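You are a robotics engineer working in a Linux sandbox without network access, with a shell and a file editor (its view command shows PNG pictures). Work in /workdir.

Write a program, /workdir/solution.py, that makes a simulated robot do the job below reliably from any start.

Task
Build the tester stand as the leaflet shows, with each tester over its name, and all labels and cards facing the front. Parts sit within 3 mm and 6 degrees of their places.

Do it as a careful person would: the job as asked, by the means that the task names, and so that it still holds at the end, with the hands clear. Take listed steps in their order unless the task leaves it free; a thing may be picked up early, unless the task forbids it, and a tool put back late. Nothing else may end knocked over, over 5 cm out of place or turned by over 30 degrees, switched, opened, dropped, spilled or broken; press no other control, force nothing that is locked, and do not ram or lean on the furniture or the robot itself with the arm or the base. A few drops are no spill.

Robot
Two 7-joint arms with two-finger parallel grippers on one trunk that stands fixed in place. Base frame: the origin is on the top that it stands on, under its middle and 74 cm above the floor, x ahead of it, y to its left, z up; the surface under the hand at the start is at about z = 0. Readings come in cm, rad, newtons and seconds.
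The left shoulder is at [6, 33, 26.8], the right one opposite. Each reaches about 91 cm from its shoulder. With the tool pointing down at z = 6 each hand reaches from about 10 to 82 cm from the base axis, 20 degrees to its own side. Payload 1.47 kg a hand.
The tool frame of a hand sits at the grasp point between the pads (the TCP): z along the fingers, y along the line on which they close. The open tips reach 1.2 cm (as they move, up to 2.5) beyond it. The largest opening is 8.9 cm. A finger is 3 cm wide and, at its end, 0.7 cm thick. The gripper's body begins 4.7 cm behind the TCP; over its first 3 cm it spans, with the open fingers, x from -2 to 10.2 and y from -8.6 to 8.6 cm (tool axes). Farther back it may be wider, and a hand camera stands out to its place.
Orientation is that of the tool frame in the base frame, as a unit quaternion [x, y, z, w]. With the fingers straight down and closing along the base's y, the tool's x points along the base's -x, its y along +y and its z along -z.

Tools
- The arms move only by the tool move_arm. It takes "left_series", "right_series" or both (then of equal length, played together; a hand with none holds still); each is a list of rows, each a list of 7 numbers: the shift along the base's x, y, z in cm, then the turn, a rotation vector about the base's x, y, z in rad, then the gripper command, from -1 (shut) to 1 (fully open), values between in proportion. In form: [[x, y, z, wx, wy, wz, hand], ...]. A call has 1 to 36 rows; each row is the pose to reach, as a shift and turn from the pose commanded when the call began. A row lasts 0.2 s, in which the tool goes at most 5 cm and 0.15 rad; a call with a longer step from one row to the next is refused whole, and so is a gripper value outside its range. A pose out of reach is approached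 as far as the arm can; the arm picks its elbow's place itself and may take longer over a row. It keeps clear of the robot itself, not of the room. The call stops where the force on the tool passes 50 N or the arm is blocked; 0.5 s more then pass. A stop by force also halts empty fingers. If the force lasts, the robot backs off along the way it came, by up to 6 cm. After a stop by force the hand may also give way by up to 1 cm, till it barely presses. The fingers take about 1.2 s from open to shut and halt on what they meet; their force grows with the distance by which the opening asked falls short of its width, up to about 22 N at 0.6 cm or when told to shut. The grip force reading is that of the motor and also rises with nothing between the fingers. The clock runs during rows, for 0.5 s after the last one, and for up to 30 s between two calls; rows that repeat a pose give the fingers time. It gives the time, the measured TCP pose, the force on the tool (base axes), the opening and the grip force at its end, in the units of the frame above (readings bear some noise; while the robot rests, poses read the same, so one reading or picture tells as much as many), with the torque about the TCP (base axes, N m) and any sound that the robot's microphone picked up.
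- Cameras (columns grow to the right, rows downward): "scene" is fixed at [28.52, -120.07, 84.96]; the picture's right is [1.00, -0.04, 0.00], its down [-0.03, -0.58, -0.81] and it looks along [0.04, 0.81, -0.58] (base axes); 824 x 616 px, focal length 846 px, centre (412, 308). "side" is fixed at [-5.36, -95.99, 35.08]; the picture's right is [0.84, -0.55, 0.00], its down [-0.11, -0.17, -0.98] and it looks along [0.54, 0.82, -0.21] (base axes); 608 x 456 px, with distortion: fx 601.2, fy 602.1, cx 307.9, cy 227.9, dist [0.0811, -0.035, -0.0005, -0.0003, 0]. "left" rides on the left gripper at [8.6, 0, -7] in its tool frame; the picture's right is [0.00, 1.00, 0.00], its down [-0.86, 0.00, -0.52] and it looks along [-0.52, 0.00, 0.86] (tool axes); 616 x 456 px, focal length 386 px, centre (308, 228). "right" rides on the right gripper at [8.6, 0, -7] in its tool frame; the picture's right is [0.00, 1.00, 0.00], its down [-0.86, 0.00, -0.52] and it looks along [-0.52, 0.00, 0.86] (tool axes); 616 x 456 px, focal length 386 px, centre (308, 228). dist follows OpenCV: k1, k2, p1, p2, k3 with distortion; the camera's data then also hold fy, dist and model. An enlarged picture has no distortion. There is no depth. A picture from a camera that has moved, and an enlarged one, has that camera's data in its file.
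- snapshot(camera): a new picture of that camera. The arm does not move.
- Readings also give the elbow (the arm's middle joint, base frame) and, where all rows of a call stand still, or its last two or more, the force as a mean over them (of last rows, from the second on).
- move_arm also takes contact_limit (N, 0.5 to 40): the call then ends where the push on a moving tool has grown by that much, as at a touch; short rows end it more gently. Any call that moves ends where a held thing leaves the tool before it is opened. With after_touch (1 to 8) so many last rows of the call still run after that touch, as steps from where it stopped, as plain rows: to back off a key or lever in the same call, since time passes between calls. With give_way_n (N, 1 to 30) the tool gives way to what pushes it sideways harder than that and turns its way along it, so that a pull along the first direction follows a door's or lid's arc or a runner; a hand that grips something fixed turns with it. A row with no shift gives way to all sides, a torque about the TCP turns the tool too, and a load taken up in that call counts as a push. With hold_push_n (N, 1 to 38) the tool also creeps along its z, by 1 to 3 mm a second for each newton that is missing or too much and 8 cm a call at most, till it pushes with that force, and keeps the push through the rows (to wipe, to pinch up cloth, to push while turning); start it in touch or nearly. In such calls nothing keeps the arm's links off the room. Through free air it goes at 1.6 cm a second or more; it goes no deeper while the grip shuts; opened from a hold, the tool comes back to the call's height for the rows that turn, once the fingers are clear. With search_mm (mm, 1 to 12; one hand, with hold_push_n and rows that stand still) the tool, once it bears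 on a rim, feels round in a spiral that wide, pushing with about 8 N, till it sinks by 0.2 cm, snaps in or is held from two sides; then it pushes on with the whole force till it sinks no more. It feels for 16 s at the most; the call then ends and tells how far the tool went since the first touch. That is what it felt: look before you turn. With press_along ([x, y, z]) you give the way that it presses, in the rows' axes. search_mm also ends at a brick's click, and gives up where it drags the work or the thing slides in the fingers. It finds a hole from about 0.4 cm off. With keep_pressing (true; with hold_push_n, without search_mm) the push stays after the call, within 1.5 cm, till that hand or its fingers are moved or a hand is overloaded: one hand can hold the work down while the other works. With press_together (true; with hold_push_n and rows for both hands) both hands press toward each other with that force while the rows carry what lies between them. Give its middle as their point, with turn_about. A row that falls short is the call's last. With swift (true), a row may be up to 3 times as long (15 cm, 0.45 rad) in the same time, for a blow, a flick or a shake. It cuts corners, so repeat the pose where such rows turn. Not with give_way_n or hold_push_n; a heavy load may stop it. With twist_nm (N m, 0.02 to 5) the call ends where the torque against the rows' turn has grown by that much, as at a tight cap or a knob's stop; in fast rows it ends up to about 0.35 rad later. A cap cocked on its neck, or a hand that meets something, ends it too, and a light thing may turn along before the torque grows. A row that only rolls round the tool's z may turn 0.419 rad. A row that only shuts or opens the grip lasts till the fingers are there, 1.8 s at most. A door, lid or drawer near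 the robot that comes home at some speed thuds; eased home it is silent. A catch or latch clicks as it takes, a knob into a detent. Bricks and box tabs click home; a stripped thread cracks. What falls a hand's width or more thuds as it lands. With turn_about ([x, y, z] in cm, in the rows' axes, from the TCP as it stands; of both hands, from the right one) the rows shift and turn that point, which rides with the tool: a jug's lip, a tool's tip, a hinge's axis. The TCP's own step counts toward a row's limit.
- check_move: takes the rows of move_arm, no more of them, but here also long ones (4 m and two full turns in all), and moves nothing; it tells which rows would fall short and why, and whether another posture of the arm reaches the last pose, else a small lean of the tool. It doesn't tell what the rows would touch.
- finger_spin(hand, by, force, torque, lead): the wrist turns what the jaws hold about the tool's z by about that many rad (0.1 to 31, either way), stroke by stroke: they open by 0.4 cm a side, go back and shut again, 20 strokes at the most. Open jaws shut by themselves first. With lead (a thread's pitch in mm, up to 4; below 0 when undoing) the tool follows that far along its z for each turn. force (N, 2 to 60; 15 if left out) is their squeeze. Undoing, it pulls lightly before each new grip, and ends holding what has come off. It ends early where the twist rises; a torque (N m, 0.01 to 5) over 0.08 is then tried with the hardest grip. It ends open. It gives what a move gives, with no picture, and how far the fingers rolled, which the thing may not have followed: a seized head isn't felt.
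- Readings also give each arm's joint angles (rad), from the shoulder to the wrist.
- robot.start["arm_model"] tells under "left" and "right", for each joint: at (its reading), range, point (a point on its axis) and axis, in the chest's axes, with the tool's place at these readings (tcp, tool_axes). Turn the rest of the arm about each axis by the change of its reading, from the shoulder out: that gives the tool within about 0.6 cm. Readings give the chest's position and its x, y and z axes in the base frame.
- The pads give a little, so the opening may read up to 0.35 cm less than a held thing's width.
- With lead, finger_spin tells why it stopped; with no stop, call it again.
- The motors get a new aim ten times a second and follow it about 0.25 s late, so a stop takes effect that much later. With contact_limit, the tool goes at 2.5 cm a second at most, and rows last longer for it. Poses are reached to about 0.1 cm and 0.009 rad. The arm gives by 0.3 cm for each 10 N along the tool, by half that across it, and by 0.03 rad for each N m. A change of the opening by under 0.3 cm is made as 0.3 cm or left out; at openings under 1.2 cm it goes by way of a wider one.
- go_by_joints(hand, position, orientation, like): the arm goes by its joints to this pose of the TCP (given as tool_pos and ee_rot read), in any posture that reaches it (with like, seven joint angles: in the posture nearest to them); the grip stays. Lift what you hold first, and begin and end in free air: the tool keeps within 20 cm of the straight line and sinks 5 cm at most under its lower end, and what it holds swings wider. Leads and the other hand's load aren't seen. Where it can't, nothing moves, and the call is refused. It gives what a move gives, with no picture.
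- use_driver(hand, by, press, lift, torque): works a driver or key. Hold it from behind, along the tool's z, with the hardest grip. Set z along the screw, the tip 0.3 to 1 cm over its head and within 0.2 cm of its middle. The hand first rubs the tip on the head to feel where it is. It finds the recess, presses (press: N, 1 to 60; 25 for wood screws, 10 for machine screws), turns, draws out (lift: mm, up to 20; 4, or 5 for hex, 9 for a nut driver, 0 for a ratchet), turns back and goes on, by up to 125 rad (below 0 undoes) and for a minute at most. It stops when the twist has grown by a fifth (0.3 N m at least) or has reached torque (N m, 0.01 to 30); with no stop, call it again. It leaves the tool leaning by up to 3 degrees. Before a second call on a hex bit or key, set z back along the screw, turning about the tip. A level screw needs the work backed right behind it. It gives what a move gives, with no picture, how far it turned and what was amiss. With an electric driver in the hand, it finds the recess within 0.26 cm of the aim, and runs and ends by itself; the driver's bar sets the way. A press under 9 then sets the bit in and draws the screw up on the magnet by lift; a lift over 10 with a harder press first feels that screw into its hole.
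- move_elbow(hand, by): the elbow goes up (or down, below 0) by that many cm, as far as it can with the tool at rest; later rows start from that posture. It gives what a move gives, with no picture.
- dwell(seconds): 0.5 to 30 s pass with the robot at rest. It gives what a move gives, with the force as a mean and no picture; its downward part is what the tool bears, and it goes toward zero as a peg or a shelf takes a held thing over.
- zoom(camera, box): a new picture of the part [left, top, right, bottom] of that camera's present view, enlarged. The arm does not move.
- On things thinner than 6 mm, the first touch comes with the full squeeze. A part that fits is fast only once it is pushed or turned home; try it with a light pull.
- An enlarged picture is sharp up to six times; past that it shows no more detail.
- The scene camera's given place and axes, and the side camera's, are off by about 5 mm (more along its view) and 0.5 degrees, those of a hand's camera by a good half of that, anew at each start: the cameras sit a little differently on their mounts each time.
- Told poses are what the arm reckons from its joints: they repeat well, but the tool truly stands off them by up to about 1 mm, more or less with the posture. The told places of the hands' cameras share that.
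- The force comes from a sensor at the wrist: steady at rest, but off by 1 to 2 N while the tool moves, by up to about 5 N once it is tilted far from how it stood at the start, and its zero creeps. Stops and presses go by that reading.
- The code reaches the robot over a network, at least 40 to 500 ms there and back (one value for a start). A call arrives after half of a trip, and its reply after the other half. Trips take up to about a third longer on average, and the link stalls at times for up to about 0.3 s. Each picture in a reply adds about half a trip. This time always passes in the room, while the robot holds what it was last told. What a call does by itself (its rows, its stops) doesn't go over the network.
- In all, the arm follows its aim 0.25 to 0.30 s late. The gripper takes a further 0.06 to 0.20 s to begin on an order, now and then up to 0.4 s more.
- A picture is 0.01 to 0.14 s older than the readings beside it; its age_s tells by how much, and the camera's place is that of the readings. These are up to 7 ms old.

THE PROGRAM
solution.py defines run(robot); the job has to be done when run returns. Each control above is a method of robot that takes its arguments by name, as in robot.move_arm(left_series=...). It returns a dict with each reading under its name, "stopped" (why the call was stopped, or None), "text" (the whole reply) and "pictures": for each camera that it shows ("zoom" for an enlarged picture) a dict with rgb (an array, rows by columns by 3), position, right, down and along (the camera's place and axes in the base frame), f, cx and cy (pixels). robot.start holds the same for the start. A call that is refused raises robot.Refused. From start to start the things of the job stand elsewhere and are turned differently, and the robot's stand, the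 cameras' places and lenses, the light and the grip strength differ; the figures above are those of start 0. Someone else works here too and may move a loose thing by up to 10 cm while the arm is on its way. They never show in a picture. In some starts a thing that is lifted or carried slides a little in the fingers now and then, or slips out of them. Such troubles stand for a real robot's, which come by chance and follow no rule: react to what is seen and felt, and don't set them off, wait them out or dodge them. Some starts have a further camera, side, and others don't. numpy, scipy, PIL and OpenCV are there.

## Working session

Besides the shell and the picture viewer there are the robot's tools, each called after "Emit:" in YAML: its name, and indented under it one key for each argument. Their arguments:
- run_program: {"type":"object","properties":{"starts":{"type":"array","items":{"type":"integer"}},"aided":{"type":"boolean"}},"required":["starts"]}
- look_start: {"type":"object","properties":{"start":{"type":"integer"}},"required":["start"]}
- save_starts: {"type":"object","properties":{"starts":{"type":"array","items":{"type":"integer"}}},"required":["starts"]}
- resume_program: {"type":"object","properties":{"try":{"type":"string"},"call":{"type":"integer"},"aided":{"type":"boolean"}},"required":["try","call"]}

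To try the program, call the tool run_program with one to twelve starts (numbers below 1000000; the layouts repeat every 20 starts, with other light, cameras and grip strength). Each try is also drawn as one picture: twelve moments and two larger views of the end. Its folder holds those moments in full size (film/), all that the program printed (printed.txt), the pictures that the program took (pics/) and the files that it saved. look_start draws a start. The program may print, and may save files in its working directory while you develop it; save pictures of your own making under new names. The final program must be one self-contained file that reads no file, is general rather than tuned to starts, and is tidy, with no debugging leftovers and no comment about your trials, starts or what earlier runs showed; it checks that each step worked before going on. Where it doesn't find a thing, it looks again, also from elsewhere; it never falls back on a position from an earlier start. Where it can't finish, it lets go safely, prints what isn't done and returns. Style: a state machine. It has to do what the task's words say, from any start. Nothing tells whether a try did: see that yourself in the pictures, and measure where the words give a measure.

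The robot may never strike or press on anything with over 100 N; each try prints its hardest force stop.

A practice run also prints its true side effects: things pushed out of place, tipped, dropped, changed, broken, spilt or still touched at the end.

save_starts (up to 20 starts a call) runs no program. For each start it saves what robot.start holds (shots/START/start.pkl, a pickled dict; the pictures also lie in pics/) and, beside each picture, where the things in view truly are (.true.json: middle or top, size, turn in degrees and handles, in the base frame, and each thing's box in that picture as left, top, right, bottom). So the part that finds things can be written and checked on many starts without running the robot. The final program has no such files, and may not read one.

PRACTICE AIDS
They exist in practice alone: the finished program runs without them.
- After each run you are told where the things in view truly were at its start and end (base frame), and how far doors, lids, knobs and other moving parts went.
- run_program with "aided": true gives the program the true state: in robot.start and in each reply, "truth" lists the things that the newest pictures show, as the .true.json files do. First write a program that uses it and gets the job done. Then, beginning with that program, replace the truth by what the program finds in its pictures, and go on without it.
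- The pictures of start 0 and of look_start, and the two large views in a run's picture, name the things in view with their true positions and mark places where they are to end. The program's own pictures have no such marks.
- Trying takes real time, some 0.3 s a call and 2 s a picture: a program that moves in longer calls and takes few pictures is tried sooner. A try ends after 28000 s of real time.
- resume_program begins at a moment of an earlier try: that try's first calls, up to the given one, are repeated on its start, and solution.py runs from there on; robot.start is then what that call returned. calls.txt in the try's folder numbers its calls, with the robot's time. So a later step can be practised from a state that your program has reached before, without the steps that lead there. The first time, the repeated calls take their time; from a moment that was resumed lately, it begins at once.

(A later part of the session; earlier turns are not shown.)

```bash
cd /workdir && cat src/h_plan.py
```

```text
# ---------------------------------------------------------------- planning

TIGHT, ROOMY = 0.3, 1.5
HOVER_GAP = 0.5
CARRY_GAP, SAG = 3.2, 1.5
OVER_TESTERS = 12.5
RELAY_COST = 2.0
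SPOT_PITCH = 4.5
WIDE_BERTH, ELBOW_ROOM = 36.0, 16.0
BARRED = np.full(2, np.inf)


def clearance(points, things, enough=3.0):
    """The least distance from the points to the table and the things, up to enough."""
    least = min(enough, points[:, 2].min())
    low, high = points.min(axis=0) - enough, points.max(axis=0) + enough
    for thing in things:
        corners = carry(thing.T, thing.corners)
        if np.all(corners.max(axis=0) > low) and np.all(corners.min(axis=0) < high):
            local = carry(inverse(thing.T), points)
            local = local[box_distance(local, *thing.shape.bounds) < least]
            if len(local):
                least = min(least, thing.shape.distance(local).min())
    return least


def approach_clearance(tool, opening, things):
    """How near the gripper comes to anything as it goes straight down to the tool pose."""
    points = carry(tool, gripper_skin(opening))
    points = points[points[:, 2] < 23]
    least = clearance(points, things)
    for lift in (1.5, 3, 5, 7.5, 10, 13):
        if least > 0:
            least = min(least, clearance(points + EZ * lift, things))
    return least


def summit(legs):
    return max(leg.end[2, 3] for leg in legs)


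def effort(legs):
    return summit(legs) + 0.1 * sum(apart(leg.start, leg.end)[0] for leg in legs)


def points_down(tool):
    return tool[2, 2] < -0.45 and abs(tool[2, 1]) < 0.5


@dataclass
class Load:
    """A part in a hand: its pose in the tool frame now and when it was gripped, and where it was taken from."""
    part: Part
    grasp: Grasp
    held: np.ndarray
    gripped: np.ndarray
    origin: np.ndarray


@dataclass
class Plan:
    """Which hand takes a part from a pose, how, and where it sets it down.

    That is its seat, or else a place from which one of the sequels can take it there.
    """
    part: Part
    side: str
    grasp: Grasp
    start: np.ndarray
    goal: np.ndarray
    cost: float
    sequels: list = ()
    rehearsed: bool = False
    roll: float = None

    @property
    def final(self):
        return not self.sequels


def cheapest(plans):
    return sorted((plan for plan in plans if plan.cost < np.inf), key=lambda plan: plan.cost)


def best_stops(choices):
    """Of the lists of plans that lead on from different poses, the best, cut down to their best plans."""
    return sorted((cheapest(plans)[:3] for plans in choices if plans), key=lambda plans: plans[0].cost)[:30]


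class Planner:
    """Rates the hands' poses and finds the routes between them."""

    def __init__(self, rig, kit):
        self.rig, self.kit = rig, kit

    def stretch_cost(self, side, tool):
        """Grows where the arm is too folded or too stretched for a pose."""
        wrist = carry(tool, -EZ * WRIST)
        distance = np.linalg.norm(wrist - self.rig.shoulder[side])
        columns = np.array([shoulder[:2] for shoulder in self.rig.shoulder.values()])
        gap = np.linalg.norm(carry(tool, gripper_skin(3.0, 3.0))[:, None, :2] - columns, axis=-1).min()
        if not 17 < distance < 71 or gap < 5.5:
            return np.inf
        return (max(0, 28 - distance) / 5 + max(0, distance - 62) / 5 + max(0, 9 - gap) / 3
                + max(0, abs(self.easy_roll(side, tool)) - 160) / 50)

    def easy_roll(self, side, tool):
        """The wrist's roll at a pose with the elbow up; it is at its ends with the camera toward the elbow."""
        reach = carry(tool, -EZ * WRIST) - self.rig.shoulder[side]
        forearm = np.degrees(np.arctan2(reach[1], reach[0])) - 15 * np.sign(self.rig.shoulder[side][1])
        return wrapped(180 + self.rig.roll_sign[side] * (hand_yaw(tool) - forearm))

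    def turns(self, side, start, end, roll):
        """The ways to turn from start to end, each with the wrist's roll after it, the likeliest first."""
        easy = self.easy_roll(side, end)
        nearest = wrapped(hand_yaw(end) - hand_yaw(start))
        options = []
        for turn in (nearest, nearest - 360, nearest + 360):
            rough = roll + self.rig.roll_sign[side] * turn
            options.append((turn, rough + wrapped(easy - rough)))
        return sorted((option for option in options if abs(option[1]) < 215),
                      key=lambda option: abs(option[0]) + 12 * max(0, abs(option[1]) - 170))

    def route(self, start, end, turn, opening, load, lane=(-np.inf, np.inf)):
        """Up, across within a lane (a range of x) and down again.

        It runs as low as leaves room for the hand and for its load, even if that sags.
        """
        hand, things = gripper_skin(round(opening, 1), 1.5), self.kit.obstacles(load and load.part)

        def room_at(T):
            cargo = [carry(raised(T, -sag) @ load.held, load.part.skin) for sag in (0, SAG)] if load else []
            return clearance(np.vstack([carry(T, hand), *cargo]), things)

        room = ROOMY if load else min(ROOMY, room_at(start) - 0.05, room_at(end) - 0.05)
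        for level in np.arange(min(start[2, 3], end[2, 3]), 55, 1.5):
            risen = [raised(T, max(0.0, level - T[2, 3])) for T in (start, end)]
            middle = Leg(*(shift(np.clip(T[0, 3], *lane) - T[0, 3]) @ T for T in risen), turn)
            across = [Leg(risen[0], middle.start), middle, Leg(middle.end, risen[1])]
            if all(room_at(T) >= room for leg in across for T in leg.even(1.5, 7)):
                break
            room = ROOMY
        legs = [Leg(start, risen[0]), *across, Leg(risen[1], end)]
        return [leg for leg in legs if leg is middle or apart(leg.start, leg.end)[0] > 0.05]

    def routes(self, side, start, end, roll, opening, load=None):
        """The ways from start to end, the likeliest first, each with the wrist's roll after it.

        A load is rather taken round the front of tall things than over them.
        """
        turns = self.turns(side, start, end, roll)
        for turn, after in turns:
            ways = [self.route(start, end, turn, opening, load)]
            if load and summit(ways[0]) > max(start[2, 3], end[2, 3]) + 3:
                ways += [self.route(start, end, turn, opening, load, (-np.inf, end[0, 3] - gap)) for gap in (3, 6, 9)]
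            yield from ((legs, after) for legs in sorted(ways, key=effort))
        for turn, after in turns if min(start[0, 3], end[0, 3]) < WIDE_BERTH - 5 else ():
            yield self.route(start, end, turn, opening, load, (WIDE_BERTH, np.inf)), after

    def routes_from_here(self, side, end, load=None):
        return self.routes(side, self.rig.tool(side), end, self.rig.roll(side), self.rig.width(side), load)

    def lift_height(self, part, T):
        """How far a part has to rise from a pose to be clear of a holder, socket or pocket there."""
        skin = carry(T, part.skin)
        for lift in np.arange(CARRY_GAP, 14, 0.5):
            if clearance(skin + EZ * (lift - SAG), self.kit.things(part)) > ROOMY:
                return lift
        return CARRY_GAP + part.depth

    def hover(self, part, T, grasp):
        """The pose above a grasp at which the fingers are clear of the part and of any tester beside it."""
        tool = T @ grasp.entry
        tips = carry(tool, gripper_skin(grasp.approach_opening, 1.5))[:, 2].min()
        return raised(tool, max(carry(T, part.corners)[:, 2].max() + 2.5, OVER_TESTERS) - tips)

    def tool_costs(self, tool, width, opening, things):
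        """For each hand, how awkward it is to grip or let go at a pose, and to come and go there."""
        if not points_down(tool):
            return BARRED
        costs = np.array([self.stretch_cost(side, tool) for side in SIDES])
        costs += 3 * abs(tool[2, 1]) + max(0, 135 - tilt(tool)) / 8
        eye = carry(tool, self.rig.on_tool[SIDES[0]][:3, 3])
        if costs.min() == np.inf or any(thing.hides(tool[None, :3, 3], eye, 0.0)[0] for thing in things):
            return BARRED
        room = min(approach_clearance(tool, opening, things), clearance(carry(tool, gripper_skin(width)), things),
                   clearance(carry(tool, wrist_skin()), set(things) - {self.kit.trunk}) - 1.0)
        return costs + 2.5 * max(0, 1.0 - room) if room > TIGHT else BARRED

    def plans(self, part, relays):
        """All ways to get a part to its seat or nearer to it, the best first, given the relays that it has had."""
        ways = Ways(self, part, RELAY_COST * (1 + 2 * relays))
        yield from ways.roomy_plans()
        yield from ways.cramped_plans()
        for blocker in ways.blockers():
            yield from Ways(self, blocker, RELAY_COST, keep_off=part.middle()).cramped_plans()
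        yield from ways.drag_plans()

    def workable(self, plan):
        """Whether the arms, from where they are, can go through a plan and on from there to the seat."""
        if not plan.rehearsed:
            plan.rehearsed, plan.roll = True, self.rehearse(plan)
        return plan.roll is not None and (plan.final or any(map(self.workable, plan.sequels)))

    def rehearse(self, plan):
        """The wrist's roll over the part from which its arm can go through the whole of a plan, or None."""
        rig, part, side, grasp = self.rig, plan.part, plan.side, plan.grasp
        hover, take = self.hover(part, plan.start, grasp), plan.start @ grasp.entry
        lifted = raised(take, self.lift_height(part, plan.start))
        put = raised(plan.goal, plan.final * part.drop) @ grasp.tool
        above = raised(plan.goal, CARRY_GAP + plan.final * part.depth) @ grasp.tool
        load, tried = Load(part, grasp, inverse(grasp.tool), inverse(grasp.tool), plan.start), set()
        for legs, roll in self.routes(side, rig.tool(side), hover, rig.roll(side), grasp.approach_opening):
            legs += [Leg(hover, take), Leg(take, lifted)]
            if roll not in tried and rig.reaches(side, legs):
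                tried.add(roll)
                if any(rig.reaches(side, legs + onward + [Leg(above, put)])
                       for onward, _ in self.routes(side, lifted, above, roll, grasp.width, load)):
                    return roll
        return None


class Ways:
    """The ways in which one part may get to its seat.

    It goes there straight, or by way of stops on the table, each of which costs a fee: one at which it
    stands and, before that, one at which it lies. No stop is near the place to keep off.
    """

    def __init__(self, planner, part, fee, keep_off=None):
        self.planner, self.kit, self.part, self.fee, self.keep_off = planner, planner.kit, part, fee, keep_off
        self.things, self.costs = self.kit.obstacles(part), {}
        self.holds = part.grasps + part.low_grasps * part.fallen
        self.upright = [grasp for grasp in self.holds if points_down(grasp.tool)]

    def tool_costs(self, tool, width, opening):
        key = tool.tobytes(), opening
        if key not in self.costs:
            self.costs[key] = self.planner.tool_costs(tool, width, opening, self.things)
        return self.costs[key]

    def take_costs(self, T, grasp):
        costs = self.tool_costs(T @ grasp.entry, grasp.width, grasp.approach_opening)
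        return BARRED if grasp.roll and costs.min() < np.inf and not self.straddles(T, grasp) else costs

    def straddles(self, T, grasp):
        """Whether both fingers come down beside the part, and far enough."""
        tool, part = T @ grasp.entry, Thing(self.part.name, self.part.shape, T)
        tips = carry(tool, [(0, way * grasp.width / 2, finger_tip(grasp.width)) for way in (1, -1)])
        return (tips[:, 2].max() < carry(T, part.corners)[:, 2].max() - 0.35
                and approach_clearance(tool, grasp.approach_opening, [part]) > 0.2)

    def put_costs(self, T, grasp):
        return self.tool_costs(T @ grasp.tool, grasp.width, grasp.release_opening)

    def alike(self, T):
        return [T] + [T @ upended(self.part.height)] * (self.part.reversible and self.part.fallen)

    def takes(self, T, holds):
        """The grasps with which the part can be taken from a pose, each with the costs for both hands."""
        found = [(start, grasp, grasp.cost + self.take_costs(start, grasp))
                 for start, grasp in itertools.product(self.alike(T), holds)]
        return sorted((take for take in found if take[2].min() < np.inf), key=lambda take: take[2].min())

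    def endings(self):
        """The grasps with which the part can be seated, each with the seat and the costs for both hands."""
        found = []
        for grasp, seat in itertools.product(self.upright, self.kit.seats(self.part)):
            costs = self.put_costs(raised(seat, self.part.drop), grasp)
            if costs.min() < np.inf:
                found.append((grasp, seat, costs + grasp.cost + 0.5 * max(0, (seat @ grasp.tool)[0, 0] + 0.5)))
        return sorted(found, key=lambda ending: ending[2].min())

    def free_poses(self, attitudes):
        """Poses, within the span of the boards, at which the part rests on one level top with room around it."""
        kit, part = self.kit, self.part
        span = np.vstack([carry(base.T, base.corners) for base in kit.things(*kit.parts)])
        rows = np.arange(span[:, 1].min() + 3, span[:, 1].max() - 2, SPOT_PITCH)
        spots = [spot for spot in itertools.product(np.arange(span[:, 0].max() - 3, 12, -SPOT_PITCH), rows)
                 if self.keep_off is None or np.linalg.norm(self.keep_off[:2] - spot) > ELBOW_ROOM]
        for spot, attitude in itertools.product(spots, attitudes):
            T = kit.set_on_floor(part, shift(*spot) @ attitude @ shift(z=-part.height / 2))
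            corners = carry(T, part.corners)
            floors = kit.floor(part, 0.8 * corners + 0.2 * corners.mean(axis=0))
            footprint = carry(T, part.skin) * (1, 1, 0) + EZ * (floors[0] + 1)
            if np.ptp(floors) == 0 and floors[0] < STAND_TOP and clearance(footprint, self.things) > 0.8:
                yield T

    def standing_stops(self):
        attitudes = [spin(EZ, turn) for turn in (-90, -135, -45, -180, 0) if self.part.stands_alone]
        return best_stops(self.seating([T], self.endings[:5]) for T in self.free_poses(attitudes))

    def lying_stops(self):
        """Stops on a flank that a fallen part is near to having up, with its top not pointing away."""
        part = self.part
        nearness = [flank @ part.T[2, :3] for flank in part.flanks()]
        ups = [flank for flank, near in zip(part.flanks(), nearness) if near > max(nearness) - 0.3]
        tipped = [pose(turn=[-EZ, np.cross(up, -EZ), up]) for up in ups if part.fallen and part.stands_alone]
        attitudes = [spin(EZ, turn) @ T for T in tipped for turn in (0, -45, 45, -90, 90)]
        return best_stops(self.onward(T, self.standing_stops[:6]) for T in self.free_poses(attitudes))

    def seating(self, starts, endings):
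        return cheapest(Plan(self.part, side, grasp, start, seat, cost)
                        for start, (grasp, seat, put) in itertools.product(starts, endings)
                        for side, cost in zip(SIDES, put + self.take_costs(start, grasp)))

    def relaying(self, T, holds, stops):
        """Plans that take the part to one of the stops, each of which is given as the plans that lead on from it."""
        takes = self.takes(T, holds)[:12] if stops else []
        return cheapest(Plan(self.part, side, grasp, start, sequels[0].start, self.fee + sequels[0].cost + cost / 2, sequels)
                        for sequels, (start, grasp, take) in itertools.product(stops, takes)
                        for side, cost in zip(SIDES, take + self.put_costs(sequels[0].start, grasp)))

    def onward(self, T, stops):
        return cheapest(self.seating(self.alike(T), self.endings) + self.relaying(T, self.upright, stops))

    def roomy_plans(self):
        T, limit = self.part.T, self.fee + 1 + min((put.min() for _, _, put in self.endings), default=0)
        yield from [plan for plan in self.onward(T, []) if plan.cost < limit][:8]
        yield from self.onward(T, self.standing_stops)[:60]
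        yield from self.relaying(T, self.holds, self.lying_stops)[:30]

    def cramped_plans(self):
        """Plans that take the part to a stop with any grasp at all."""
        holds = self.holds + [variant for grasp in self.holds for variant in grasp.cramped]
        yield from self.relaying(self.part.T, [grasp for grasp in holds if points_down(grasp.tool)], self.standing_stops)[:30]
        yield from self.relaying(self.part.T, holds, self.lying_stops)[:30]

    def blockers(self):
        """The loose parts that keep the hands from this one, those first that alone do so."""
        loose = [part for part in self.kit.parts if part in self.things and part.stands_alone and not part.seated]
        fixed, groups = [thing for thing in self.things if thing not in loose], []
        for start, grasp in itertools.product(self.alike(self.part.T), self.holds):
            costs = functools.partial(self.planner.tool_costs, start @ grasp.tool, grasp.width, grasp.cramped[0].approach_opening)
            if costs(fixed).min() < np.inf:
                groups.append([part for part in loose if costs([part]).min() == np.inf])
        return dict.fromkeys(itertools.chain(*sorted(groups, key=len)))

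    def drag_room(self, T):
        """Below 0 where the dragged part would do more than brush against something."""
        return clearance(carry(T, self.part.skin * (0.75, 0.75, 1)), self.things, 0.05)

    def drag_ways(self):
        """Straight and curved ways on which the part can be dragged, in steps of 1 cm."""
        part, least = self.part, self.drag_room(self.part.T) - 0.05
        for direction, swerve in itertools.product(range(0, 360, 30), (0, -1, 1, -3, 3, -7, 7)):
            along = (self.kit.stand.T @ spin(EZ, direction))[:3, 0] * (1, 1, 0)
            way = (pose(along * cm) @ turned(part.T, part.middle(), swerve * min(cm, 8)) for cm in range(1, 17))
            yield list(itertools.takewhile(lambda T: self.drag_room(T) > least, way))

    def drag_goals(self):
        """The poses that the part can be dragged to, those first at which it is easily gripped from above."""
        part, rated = self.part, []
        probes = [grasp for grasp in self.holds if tilt(self.kit.laid_flat(part, part.T) @ grasp.tool) > 170]
        for T in (T for way in self.drag_ways() for T in way[3::3]):
            flat = self.kit.laid_flat(part, T)
            cost = min((grasp.cost + self.take_costs(flat, grasp).min() for grasp in probes), default=np.inf)
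            if cost < np.inf and self.drag_room(flat) > 0:
                rated.append((cost + np.dot(apart(part.T, T), (0.2, 0.015)) + 2 * apart(T, flat)[0], T))
        return [T for _, T in sorted(rated, key=lambda entry: entry[0])]

    def drag_plans(self):
        """Plans that drag a low part out of a tight spot, to a pose from which there are plans for it."""
        part = self.part
        touches = self.takes(part.T, list(part.touches()))[:8] if part.fallen or part is self.kit.plinth else []
        for goal in self.drag_goals()[:12] if touches else ():
            flat, found = self.kit.laid_flat(part, goal), []
            sequels = cheapest(self.onward(flat, self.standing_stops[:6]) + self.relaying(flat, self.holds, self.lying_stops[:6]))
            for start, touch, costs in touches if sequels else ():
                end = goal @ inverse(part.T) @ start
                way = Leg(start @ touch.tool, end @ touch.tool).even(3, 20)
                costs = costs + np.max([self.tool_costs(tool, touch.width, touch.width) for tool in way], axis=0)
                found += [Plan(part, side, touch, start, end, cost, sequels[:6]) for side, cost in zip(SIDES, costs)]
            yield from cheapest(found)[:4]
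```

```bash
cd /workdir && cat src/d_fit.py src/f_robot.py
```

```text
# ---------------------------------------------------------------- fitting shapes to pictures

class Placed:
    """Anything whose pose T can be estimated: a thing, a camera's mount or an arm's error."""

    def __init__(self, T=None, shape=None):
        self.T = np.eye(4) if T is None else T
        self.shape = shape

    def hides(self, points, eye, margin):
        back = inverse(self.T)
        return self.shape.hides(carry(back, points), carry(back, eye), margin)


class Mount(Placed):
    """How a camera truly sits on its hand and, once it is calibrated, how it renders white."""

    def __init__(self):
        super().__init__()
        self.white = None


class View:
    """One picture, the pose of its camera and the parts of the robot that may hide things."""

    def __init__(self, picture, side, mount=None, error=None, limbs=()):
        self.rgb, self.side = np.asarray(picture["rgb"], np.float32), side
        self.f, self.centre = picture["f"], np.array([picture["cx"], picture["cy"]]) - 0.5
        self.size = np.array(self.rgb.shape[1::-1])
        axes = np.column_stack([picture[key] for key in ("right", "down", "along")])
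        self.told = pose(picture["position"], Rotation.from_matrix(axes).as_matrix())
        self.mount, self.error, self.limbs = mount or Mount(), error or Placed(), list(limbs)
        self.blurs = {}

    @property
    def camera(self):
        return self.error.T @ self.told @ self.mount.T

    @property
    def eye(self):
        return self.camera[:3, 3]

    def project(self, points):
        """Pixels and depths of points in the base frame."""
        local = carry(inverse(self.camera), points)
        depth = np.maximum(local[..., 2], 1e-3)
        return self.centre + self.f * local[..., :2] / depth[..., None], depth

    def rays(self, pixels):
        flat = (np.asarray(pixels, float) - self.centre) / self.f
        return np.concatenate([flat, np.ones_like(flat[..., :1])], axis=-1) @ self.camera[:3, :3].T

    def within(self, pixels, border=0.0):
        return np.all((pixels >= border) & (pixels <= self.size - 1 - border), axis=-1)

    def blurred(self, sigma):
        sigma = 0.7 * 2 ** max(0, round(np.log2(sigma / 0.7)))
        if sigma not in self.blurs:
            self.blurs[sigma] = cv2.GaussianBlur(self.rgb, (0, 0), sigma)
        return self.blurs[sigma]

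    def slope(self, points):
        """How the pixels of points change with their places: n x 2 x 3."""
        pixels, depth = self.project(points)
        axes = self.camera[:3, :3].T
        return (self.f * axes[:2] - (pixels - self.centre)[..., None] * axes[2]) / depth[:, None, None]


def sample(image, pixels):
    flat = np.asarray(pixels, np.float32).reshape(-1, 2)
    padded = np.zeros((len(flat) // 1024 + 1, 1024, 2), np.float32)
    padded.reshape(-1, 2)[:len(flat)] = flat
    values = cv2.remap(image, padded, None, cv2.INTER_LINEAR, borderMode=cv2.BORDER_REPLICATE)
    return values.reshape(-1, *image.shape[2:])[:len(flat)].reshape(pixels.shape[:-1] + image.shape[2:])


class EdgeMatch:
    """The edges that a picture shows near the contour of a thing, up to reach (cm) away."""

    TAPS, PEAKS = 29, 4

    def __init__(self, view, thing, reach, others):
        self.view, self.thing = view, thing
        eye = view.eye
        local, across, weight = thing.shape.contour(carry(inverse(thing.T), eye), view.f)
        points = carry(thing.T, local)
        pixels, depth = view.project(points)
        keep = view.within(pixels, 4) & (depth > 3)
        for other in view.limbs + [other for other in others if other is not thing]:
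            keep[keep] = ~other.hides(points[keep], eye, 0.06)
        self.local, self.weight, self.pixels, self.whole = local[keep], weight[keep], pixels[keep], weight.sum()
        self.scale = view.f / depth[keep]
        if len(self.local):
            self.normal = unit((across[keep] @ thing.T[:3, :3].T @ view.camera[:3, :3])[:, :2])
            self.find_peaks(reach)

    def find_peaks(self, reach):
        half = self.TAPS // 2
        self.span = np.maximum(reach * self.scale, 2.0)
        step = np.maximum(self.span / (half - 2), 0.5)
        sideways = self.normal[:, ::-1] * [1, -1] * np.maximum(0.04 * self.scale, 0.7)[:, None]
        offsets = np.arange(-half, half + 1) * step[:, None]
        line = self.pixels[:, None] + offsets[..., None] * self.normal[:, None]
        image = self.view.blurred(0.7 * np.median(step))
        profile = np.mean([sample(image, line + k * sideways[:, None]) for k in range(-2, 3)], axis=0)
        change = np.linalg.norm(profile[:, 2:] - profile[:, :-2], axis=-1) / np.minimum(step, 1)[:, None]
        change /= np.sqrt(np.maximum(profile[:, 1:-1].mean(axis=-1), 30) / 130)
        before, middle, after = change[:, :-2], change[:, 1:-1], change[:, 2:]
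        peak = (middle > before) & (middle >= after) & self.view.within(line[:, 2:-2], 1)
        best = np.argsort(-middle * peak, axis=1)[:, :self.PEAKS]
        before, middle, after, peak, offsets = (np.take_along_axis(v, best, 1) for v in (
            before, middle, after, peak, offsets[:, 2:-2]))
        bend = np.minimum(before - 2 * middle + after, -1e-6)
        self.found = offsets + step[:, None] * np.clip(0.5 * (before - after) / bend, -0.5, 0.5)
        floor = np.maximum(7.0, 0.25 * middle[:, :1])
        self.belief = peak * middle ** 3 / (middle ** 3 + floor ** 3)

    def gaps(self, width):
        """For each point, the way (px) to its likely edge and the trust in that edge."""
        points = carry(self.thing.T, self.local)
        way = self.found - dot(self.view.project(points)[0] - self.pixels, self.normal)[:, None]
        odds = self.belief * np.exp(-0.5 * (way / width[:, None]) ** 2)
        total = odds.sum(axis=1)
        return points, dot(odds, way) / np.maximum(total, 1e-9), total / (total + 0.15)


def fit(views, things, free, reaches=(0.6, 0.3, 0.15, 0.1), others=()):
    """Adjusts the poses in free till the things' contours lie on the pictures' edges.

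    free maps each pose holder to its likely error (3 shifts in cm, 3 turns in degrees), in its
    own frame or, given as a pair, in another frame. Returns the remaining errors likewise.
    """
    holders = list(free)
    frames = [free[h][1] if isinstance(free[h], tuple) and len(free[h]) == 2 else h.T for h in holders]
    spreads = [free[h][0] if isinstance(free[h], tuple) and len(free[h]) == 2 else free[h] for h in holders]
    units = np.tile([1, 1, 1] + [np.pi / 180] * 3, len(holders))
    prior = np.diag((np.maximum(np.concatenate(spreads), 1e-4) * units) ** -2.0)
    starts = [inverse(frame) @ holder.T for frame, holder in zip(frames, holders)]
    x, normal = np.zeros(len(prior)), prior
    for reach in reaches:
        matches = [EdgeMatch(view, thing, reach, [*things, *others]) for view in views for thing in things]
        for share in (0.6, 0.45, 0.3, 0.22, 0.22):
            normal, pull = prior.copy(), -prior @ x
            for match in matches:
                if not len(match.local):
                    continue
                view, width = match.view, np.maximum(share * match.span, 0.7)
                points, way, trust = match.gaps(width)
                slope = np.einsum("ni,nij->nj", match.normal, view.slope(points))
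                rows = np.zeros((len(points), len(x)))
                for holder, sign, outer in ((match.thing, 1, np.eye(4)), (view.error, -1, np.eye(4)),
                                            (view.mount, -1, view.error.T @ view.told)):
                    if holder in free:
                        i = 6 * holders.index(holder)
                        frame = outer @ frames[i // 6] @ pose(x[i:i + 3])
                        rows[:, i:i + 3] = sign * slope @ frame[:3, :3]
                        rows[:, i + 3:i + 6] = sign * np.cross(points - frame[:3, 3], slope) @ frame[:3, :3]
                weight = trust * match.weight / (1.0 + (0.03 * match.scale) ** 2 + width ** 2)
                normal += rows.T @ (rows * weight[:, None])
                pull += rows.T @ (way * weight)
            x += np.linalg.solve(normal, pull)
            for i, holder in enumerate(holders):
                holder.T = frames[i] @ twist(x[6 * i:6 * i + 6]) @ starts[i]
    errors = np.sqrt(np.diag(np.linalg.inv(normal))) / units
    return {holder: errors[6 * i:6 * i + 6] for i, holder in enumerate(holders)}


def tally(views, thing, others, slack=0.05):
    """How much of a thing's contour lies on edges, how much of it is visible and how much there is."""
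    got = visible = whole = 0.0
    for view in views:
        match = EdgeMatch(view, thing, 3 * slack, others)
        whole += match.whole
        if len(match.local):
            close = np.abs(match.found) < np.maximum(slack * match.scale, 1.0)[:, None]
            got += match.weight @ np.minimum(1.5 * (match.belief * close).max(axis=1), 1)
            visible += match.weight.sum()
    return got, visible, whole


def support(views, thing, others=(), slack=0.05, least=0.0):
    """The share of a thing's visible contour that lies on edges; the least share of it counts as visible."""
    got, visible, whole = tally(views, thing, others, slack)
    return got / max(visible, least * whole, 10.0)


def evidence(views, thing, others):
    """How much more of a thing's visible contour lies on edges than off them."""
    got, visible, _ = tally(views, thing, others)
    return 2 * got - visible


def is_clear(view, thing, others):
    """Whether a picture has a good part of a thing's place in sight."""
    _, visible, whole = tally([view], thing, others)
    return visible > 0.4 * whole


def best_fit(views, thing, tries, others, enough):
    """Fits a thing from each try (pose, likely error, reaches) till one is good enough. Returns the best support."""
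    best, best_pose = 0.0, thing.T
    for thing.T, spread, reaches in tries:
        fit(views, [thing], {thing: spread}, reaches, others)
        score = support(views, thing, others)
        if score > best + 0.02:
            best, best_pose = score, thing.T
        if best > enough:
            break
    thing.T = best_pose
    return best


# ---------------------------------------------------------------- the robot

SIDES = ("left", "right")
ROWS_PER_CALL = 36
ELBOW_HEIGHT = 50.0
DRAG_PUSH = 3.0
BRISK, GENTLE = (4.0, 7.5), (1.3, 4.5)
HOME_POSTURE = np.radians([30, -40, -35, 114, -22, 100, -121])


class Trouble(Exception):
    """A step did not work as meant."""


def other(side):
    return SIDES[1 - SIDES.index(side)]


def wrapped(degrees):
    return (degrees + 180) % 360 - 180


def hand_yaw(tool):
    """The hand's turn about the vertical; 0 with its camera toward the robot."""
    return np.degrees(np.arctan2(-tool[0, 1], tool[1, 1]))


def hand_pose(at, yaw=0.0, lean=0.0):
    return pose(at) @ spin(EZ, yaw - 90) @ spin(EX, lean) @ FINGERS_DOWN


@dataclass
class Leg:
    """A straight move of the tool, during which it turns about the vertical by the given angle."""
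    start: np.ndarray
    end: np.ndarray
    turn: float = 0.0

    def poses(self, shares):
        rest = step_between(self.start, pose(self.end[:3, 3], (spin(EZ, -self.turn) @ self.end)[:3, :3]))
        poses = [stepped(self.start, share * rest) for share in shares]
        for share, T in zip(shares, poses):
            T[:3, :3] = spin(EZ, share * self.turn)[:3, :3] @ T[:3, :3]
        return poses

    def count(self, cm, degrees):
        rest = apart(self.start, spin(EZ, -self.turn) @ self.end)[1]
        return int(max(apart(self.start, self.end)[0] / cm, (abs(self.turn) + rest) / degrees)) + 1

    def even(self, cm, degrees):
        count = self.count(cm, degrees)
        return self.poses(np.arange(1, count + 1) / count)

    def eased(self, cm, degrees):
        count = self.count(cm, degrees)
        pace = np.minimum(1, (1 + np.minimum(np.arange(count + 2), np.arange(count + 2)[::-1])) / 3)
        return self.poses(np.cumsum(pace) / pace.sum()) + [self.end]


class Rig:
    """The two arms and their cameras."""

    def __init__(self, robot):
        self.robot, self.reply = robot, robot.start
        self.opening = {side: OPEN for side in SIDES}
        self.mount = {side: Mount() for side in SIDES}
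        self.lens, self.on_tool, self.shoulder, self.roll_sign = {}, {}, {}, {}
        for side in SIDES:
            self.lens[side] = View(robot.start["pictures"][side], side)
            self.on_tool[side] = inverse(self.tool(side)) @ self.lens[side].told
            model = robot.start["arm_model"][side]
            self.shoulder[side] = np.add(robot.start["chest position"], model["point"][0])
            self.roll_sign[side] = -np.sign(np.dot(model["axis"][6], self.tool(side)[:3, 2]))

    def tool(self, side):
        return pose(self.reply[side + "_tool_pos"], Rotation.from_quat(self.reply[side + "_ee_rot"]).as_matrix())

    def home(self, side):
        return hand_pose((34, 1.45 * self.shoulder[side][1], 40), 60 * np.sign(self.shoulder[side][1]))

    def width(self, side):
        return float(np.clip(self.reply[side + "_grip_width"], 0, OPEN))

    def roll(self, side):
        return np.degrees(self.reply[side + "_joint angles"][6])

    def rows(self, side, start, poses):
        rows, last = [], np.zeros(3)
        for T in poses:
            step = step_between(start, T)
            options = step[3:] + 2 * np.pi * np.outer((0, -1, 1), unit(step[3:]))
            last = options[np.argmin(np.linalg.norm(options - last, axis=1))]
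            rows.append([*map(float, step[:3]), *map(float, last), 2 * self.opening[side] / OPEN - 1])
        return rows

    def reaches(self, side, legs):
        poses = [T for leg in legs for T in leg.even(25, 50)]
        try:
            reply = self.robot.check_move(**{side + "_series": self.rows(side, self.tool(side), poses)})
        except self.robot.Refused:
            return False
        return "fall short" not in reply["text"]

    def play(self, side, poses, **options):
        """Moves through the poses, one a row. Returns why the arm stopped early, or None."""
        start = self.tool(side)
        while poses:
            count = sum(1 for _ in itertools.takewhile(lambda T: apart(start, T)[1] < 165, poses[:ROWS_PER_CALL]))
            rows = self.rows(side, start, poses[:count])
            self.reply = self.robot.move_arm(**{side + "_series": rows}, **options)
            start, poses = poses[count - 1], poses[count:]
            if self.reply["stopped"]:
                return self.reply["stopped"]
            distance, angle = apart(start, self.tool(side))
            if distance > 0.8 or angle > 3:
                return "fell short"
        return None

    def follow(self, side, legs, pace=BRISK):
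        stopped = self.play(side, [T for leg in legs for T in leg.eased(*pace)])
        sag = ELBOW_HEIGHT - self.reply[side + "_elbow"][2]
        if sag > 8 and not stopped:
            self.reply = self.robot.move_elbow(hand=side, by=float(sag))
        return stopped

    def weight(self, side):
        return -self.reply[side + "_contact_force"][2]

    def feel(self, side, target, pace, force):
        """Goes straight to the target, pace cm a row, but no further than a touch."""
        return self.play(side, Leg(self.tool(side), target).even(pace, 3), contact_limit=force)

    def rub(self, side, target):
        """Goes level to the target with a light push downward, in short strokes, till something holds it back."""
        for stop in Leg(self.tool(side), target).even(2.5, 20):
            here = self.tool(side)
            self.play(side, Leg(here, raised(stop, here[2, 3] - stop[2, 3])).even(0.5, 4),
                      hold_push_n=DRAG_PUSH, press_along=[0, 0, -1])
            if self.reply["stopped"] or np.linalg.norm(self.reply[side + "_contact_force"][:2]) > 2 * DRAG_PUSH:
                break

    def in_home_posture(self, side):
        return np.abs(HOME_POSTURE - self.reply[side + "_joint angles"]).max() < 0.3

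    def take_home_posture(self, side):
        """Goes home by the joints, which unwinds the wrist and lifts the elbow."""
        home = self.home(side)
        turn = Rotation.from_matrix(home[:3, :3]).as_quat()
        try:
            self.reply = self.robot.go_by_joints(
                hand=side, position=home[:3, 3].tolist(), orientation=turn.tolist(), like=HOME_POSTURE.tolist())
        except self.robot.Refused as refusal:
            if apart(self.tool(side), home)[0] > 3:
                raise Trouble(f"the {side} arm can't get out of the way") from refusal

    def grip(self, side, opening):
        self.opening[side] = opening
        self.play(side, [self.tool(side)])

    def viewpoint(self, side, target, distance, yaw, lean, off_axis=0.0):
        """The tool pose at which the camera has the target that far away, off_axis degrees from its middle."""
        turn = hand_pose((0, 0, 0), yaw, lean)
        seen = carry(self.on_tool[side] @ spin(EX, off_axis), EZ * distance)
        return pose(target - carry(turn, seen)) @ turn

    def arm(self, side):
        shoulder = self.shoulder[side]
        return Arm([shoulder * (1, 1, 0), shoulder, self.reply[side + "_elbow"], carry(self.tool(side), -EZ * WRIST)])

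    def view(self, side, picture, error):
        hands = [Placed(self.tool(s), gripper_shape(self.width(s), s != side)) for s in SIDES]
        return View(picture, side, self.mount[side], error, hands + [self.arm(s) for s in SIDES])

    def snapshot(self, side, error=None):
        return self.view(side, self.robot.snapshot(camera=side)["pictures"][side], error)

    def close_up(self, side, points, margin=1.0, error=None):
        """An enlarged picture of what surrounds the points."""
        lens = self.lens[side]
        lens.told, lens.mount = self.tool(side) @ self.on_tool[side], self.mount[side]
        pixels, depth = lens.project(np.atleast_2d(points))
        pad = margin * lens.f / np.median(depth)
        low, high = np.clip([pixels.min(axis=0) - pad, pixels.max(axis=0) + pad], 0, lens.size)
        size = lens.size * np.clip(np.max((high - low) / lens.size), 1 / 6, 1)
        if size[0] > 0.9 * lens.size[0]:
            return self.snapshot(side, error)
        corner = np.clip((low + high - size) / 2, 0, lens.size - size)
        reply = self.robot.zoom(camera=side, box=[int(v) for v in (*corner, *(corner + size))])
        return self.view(side, reply["pictures"]["zoom"], error)
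```

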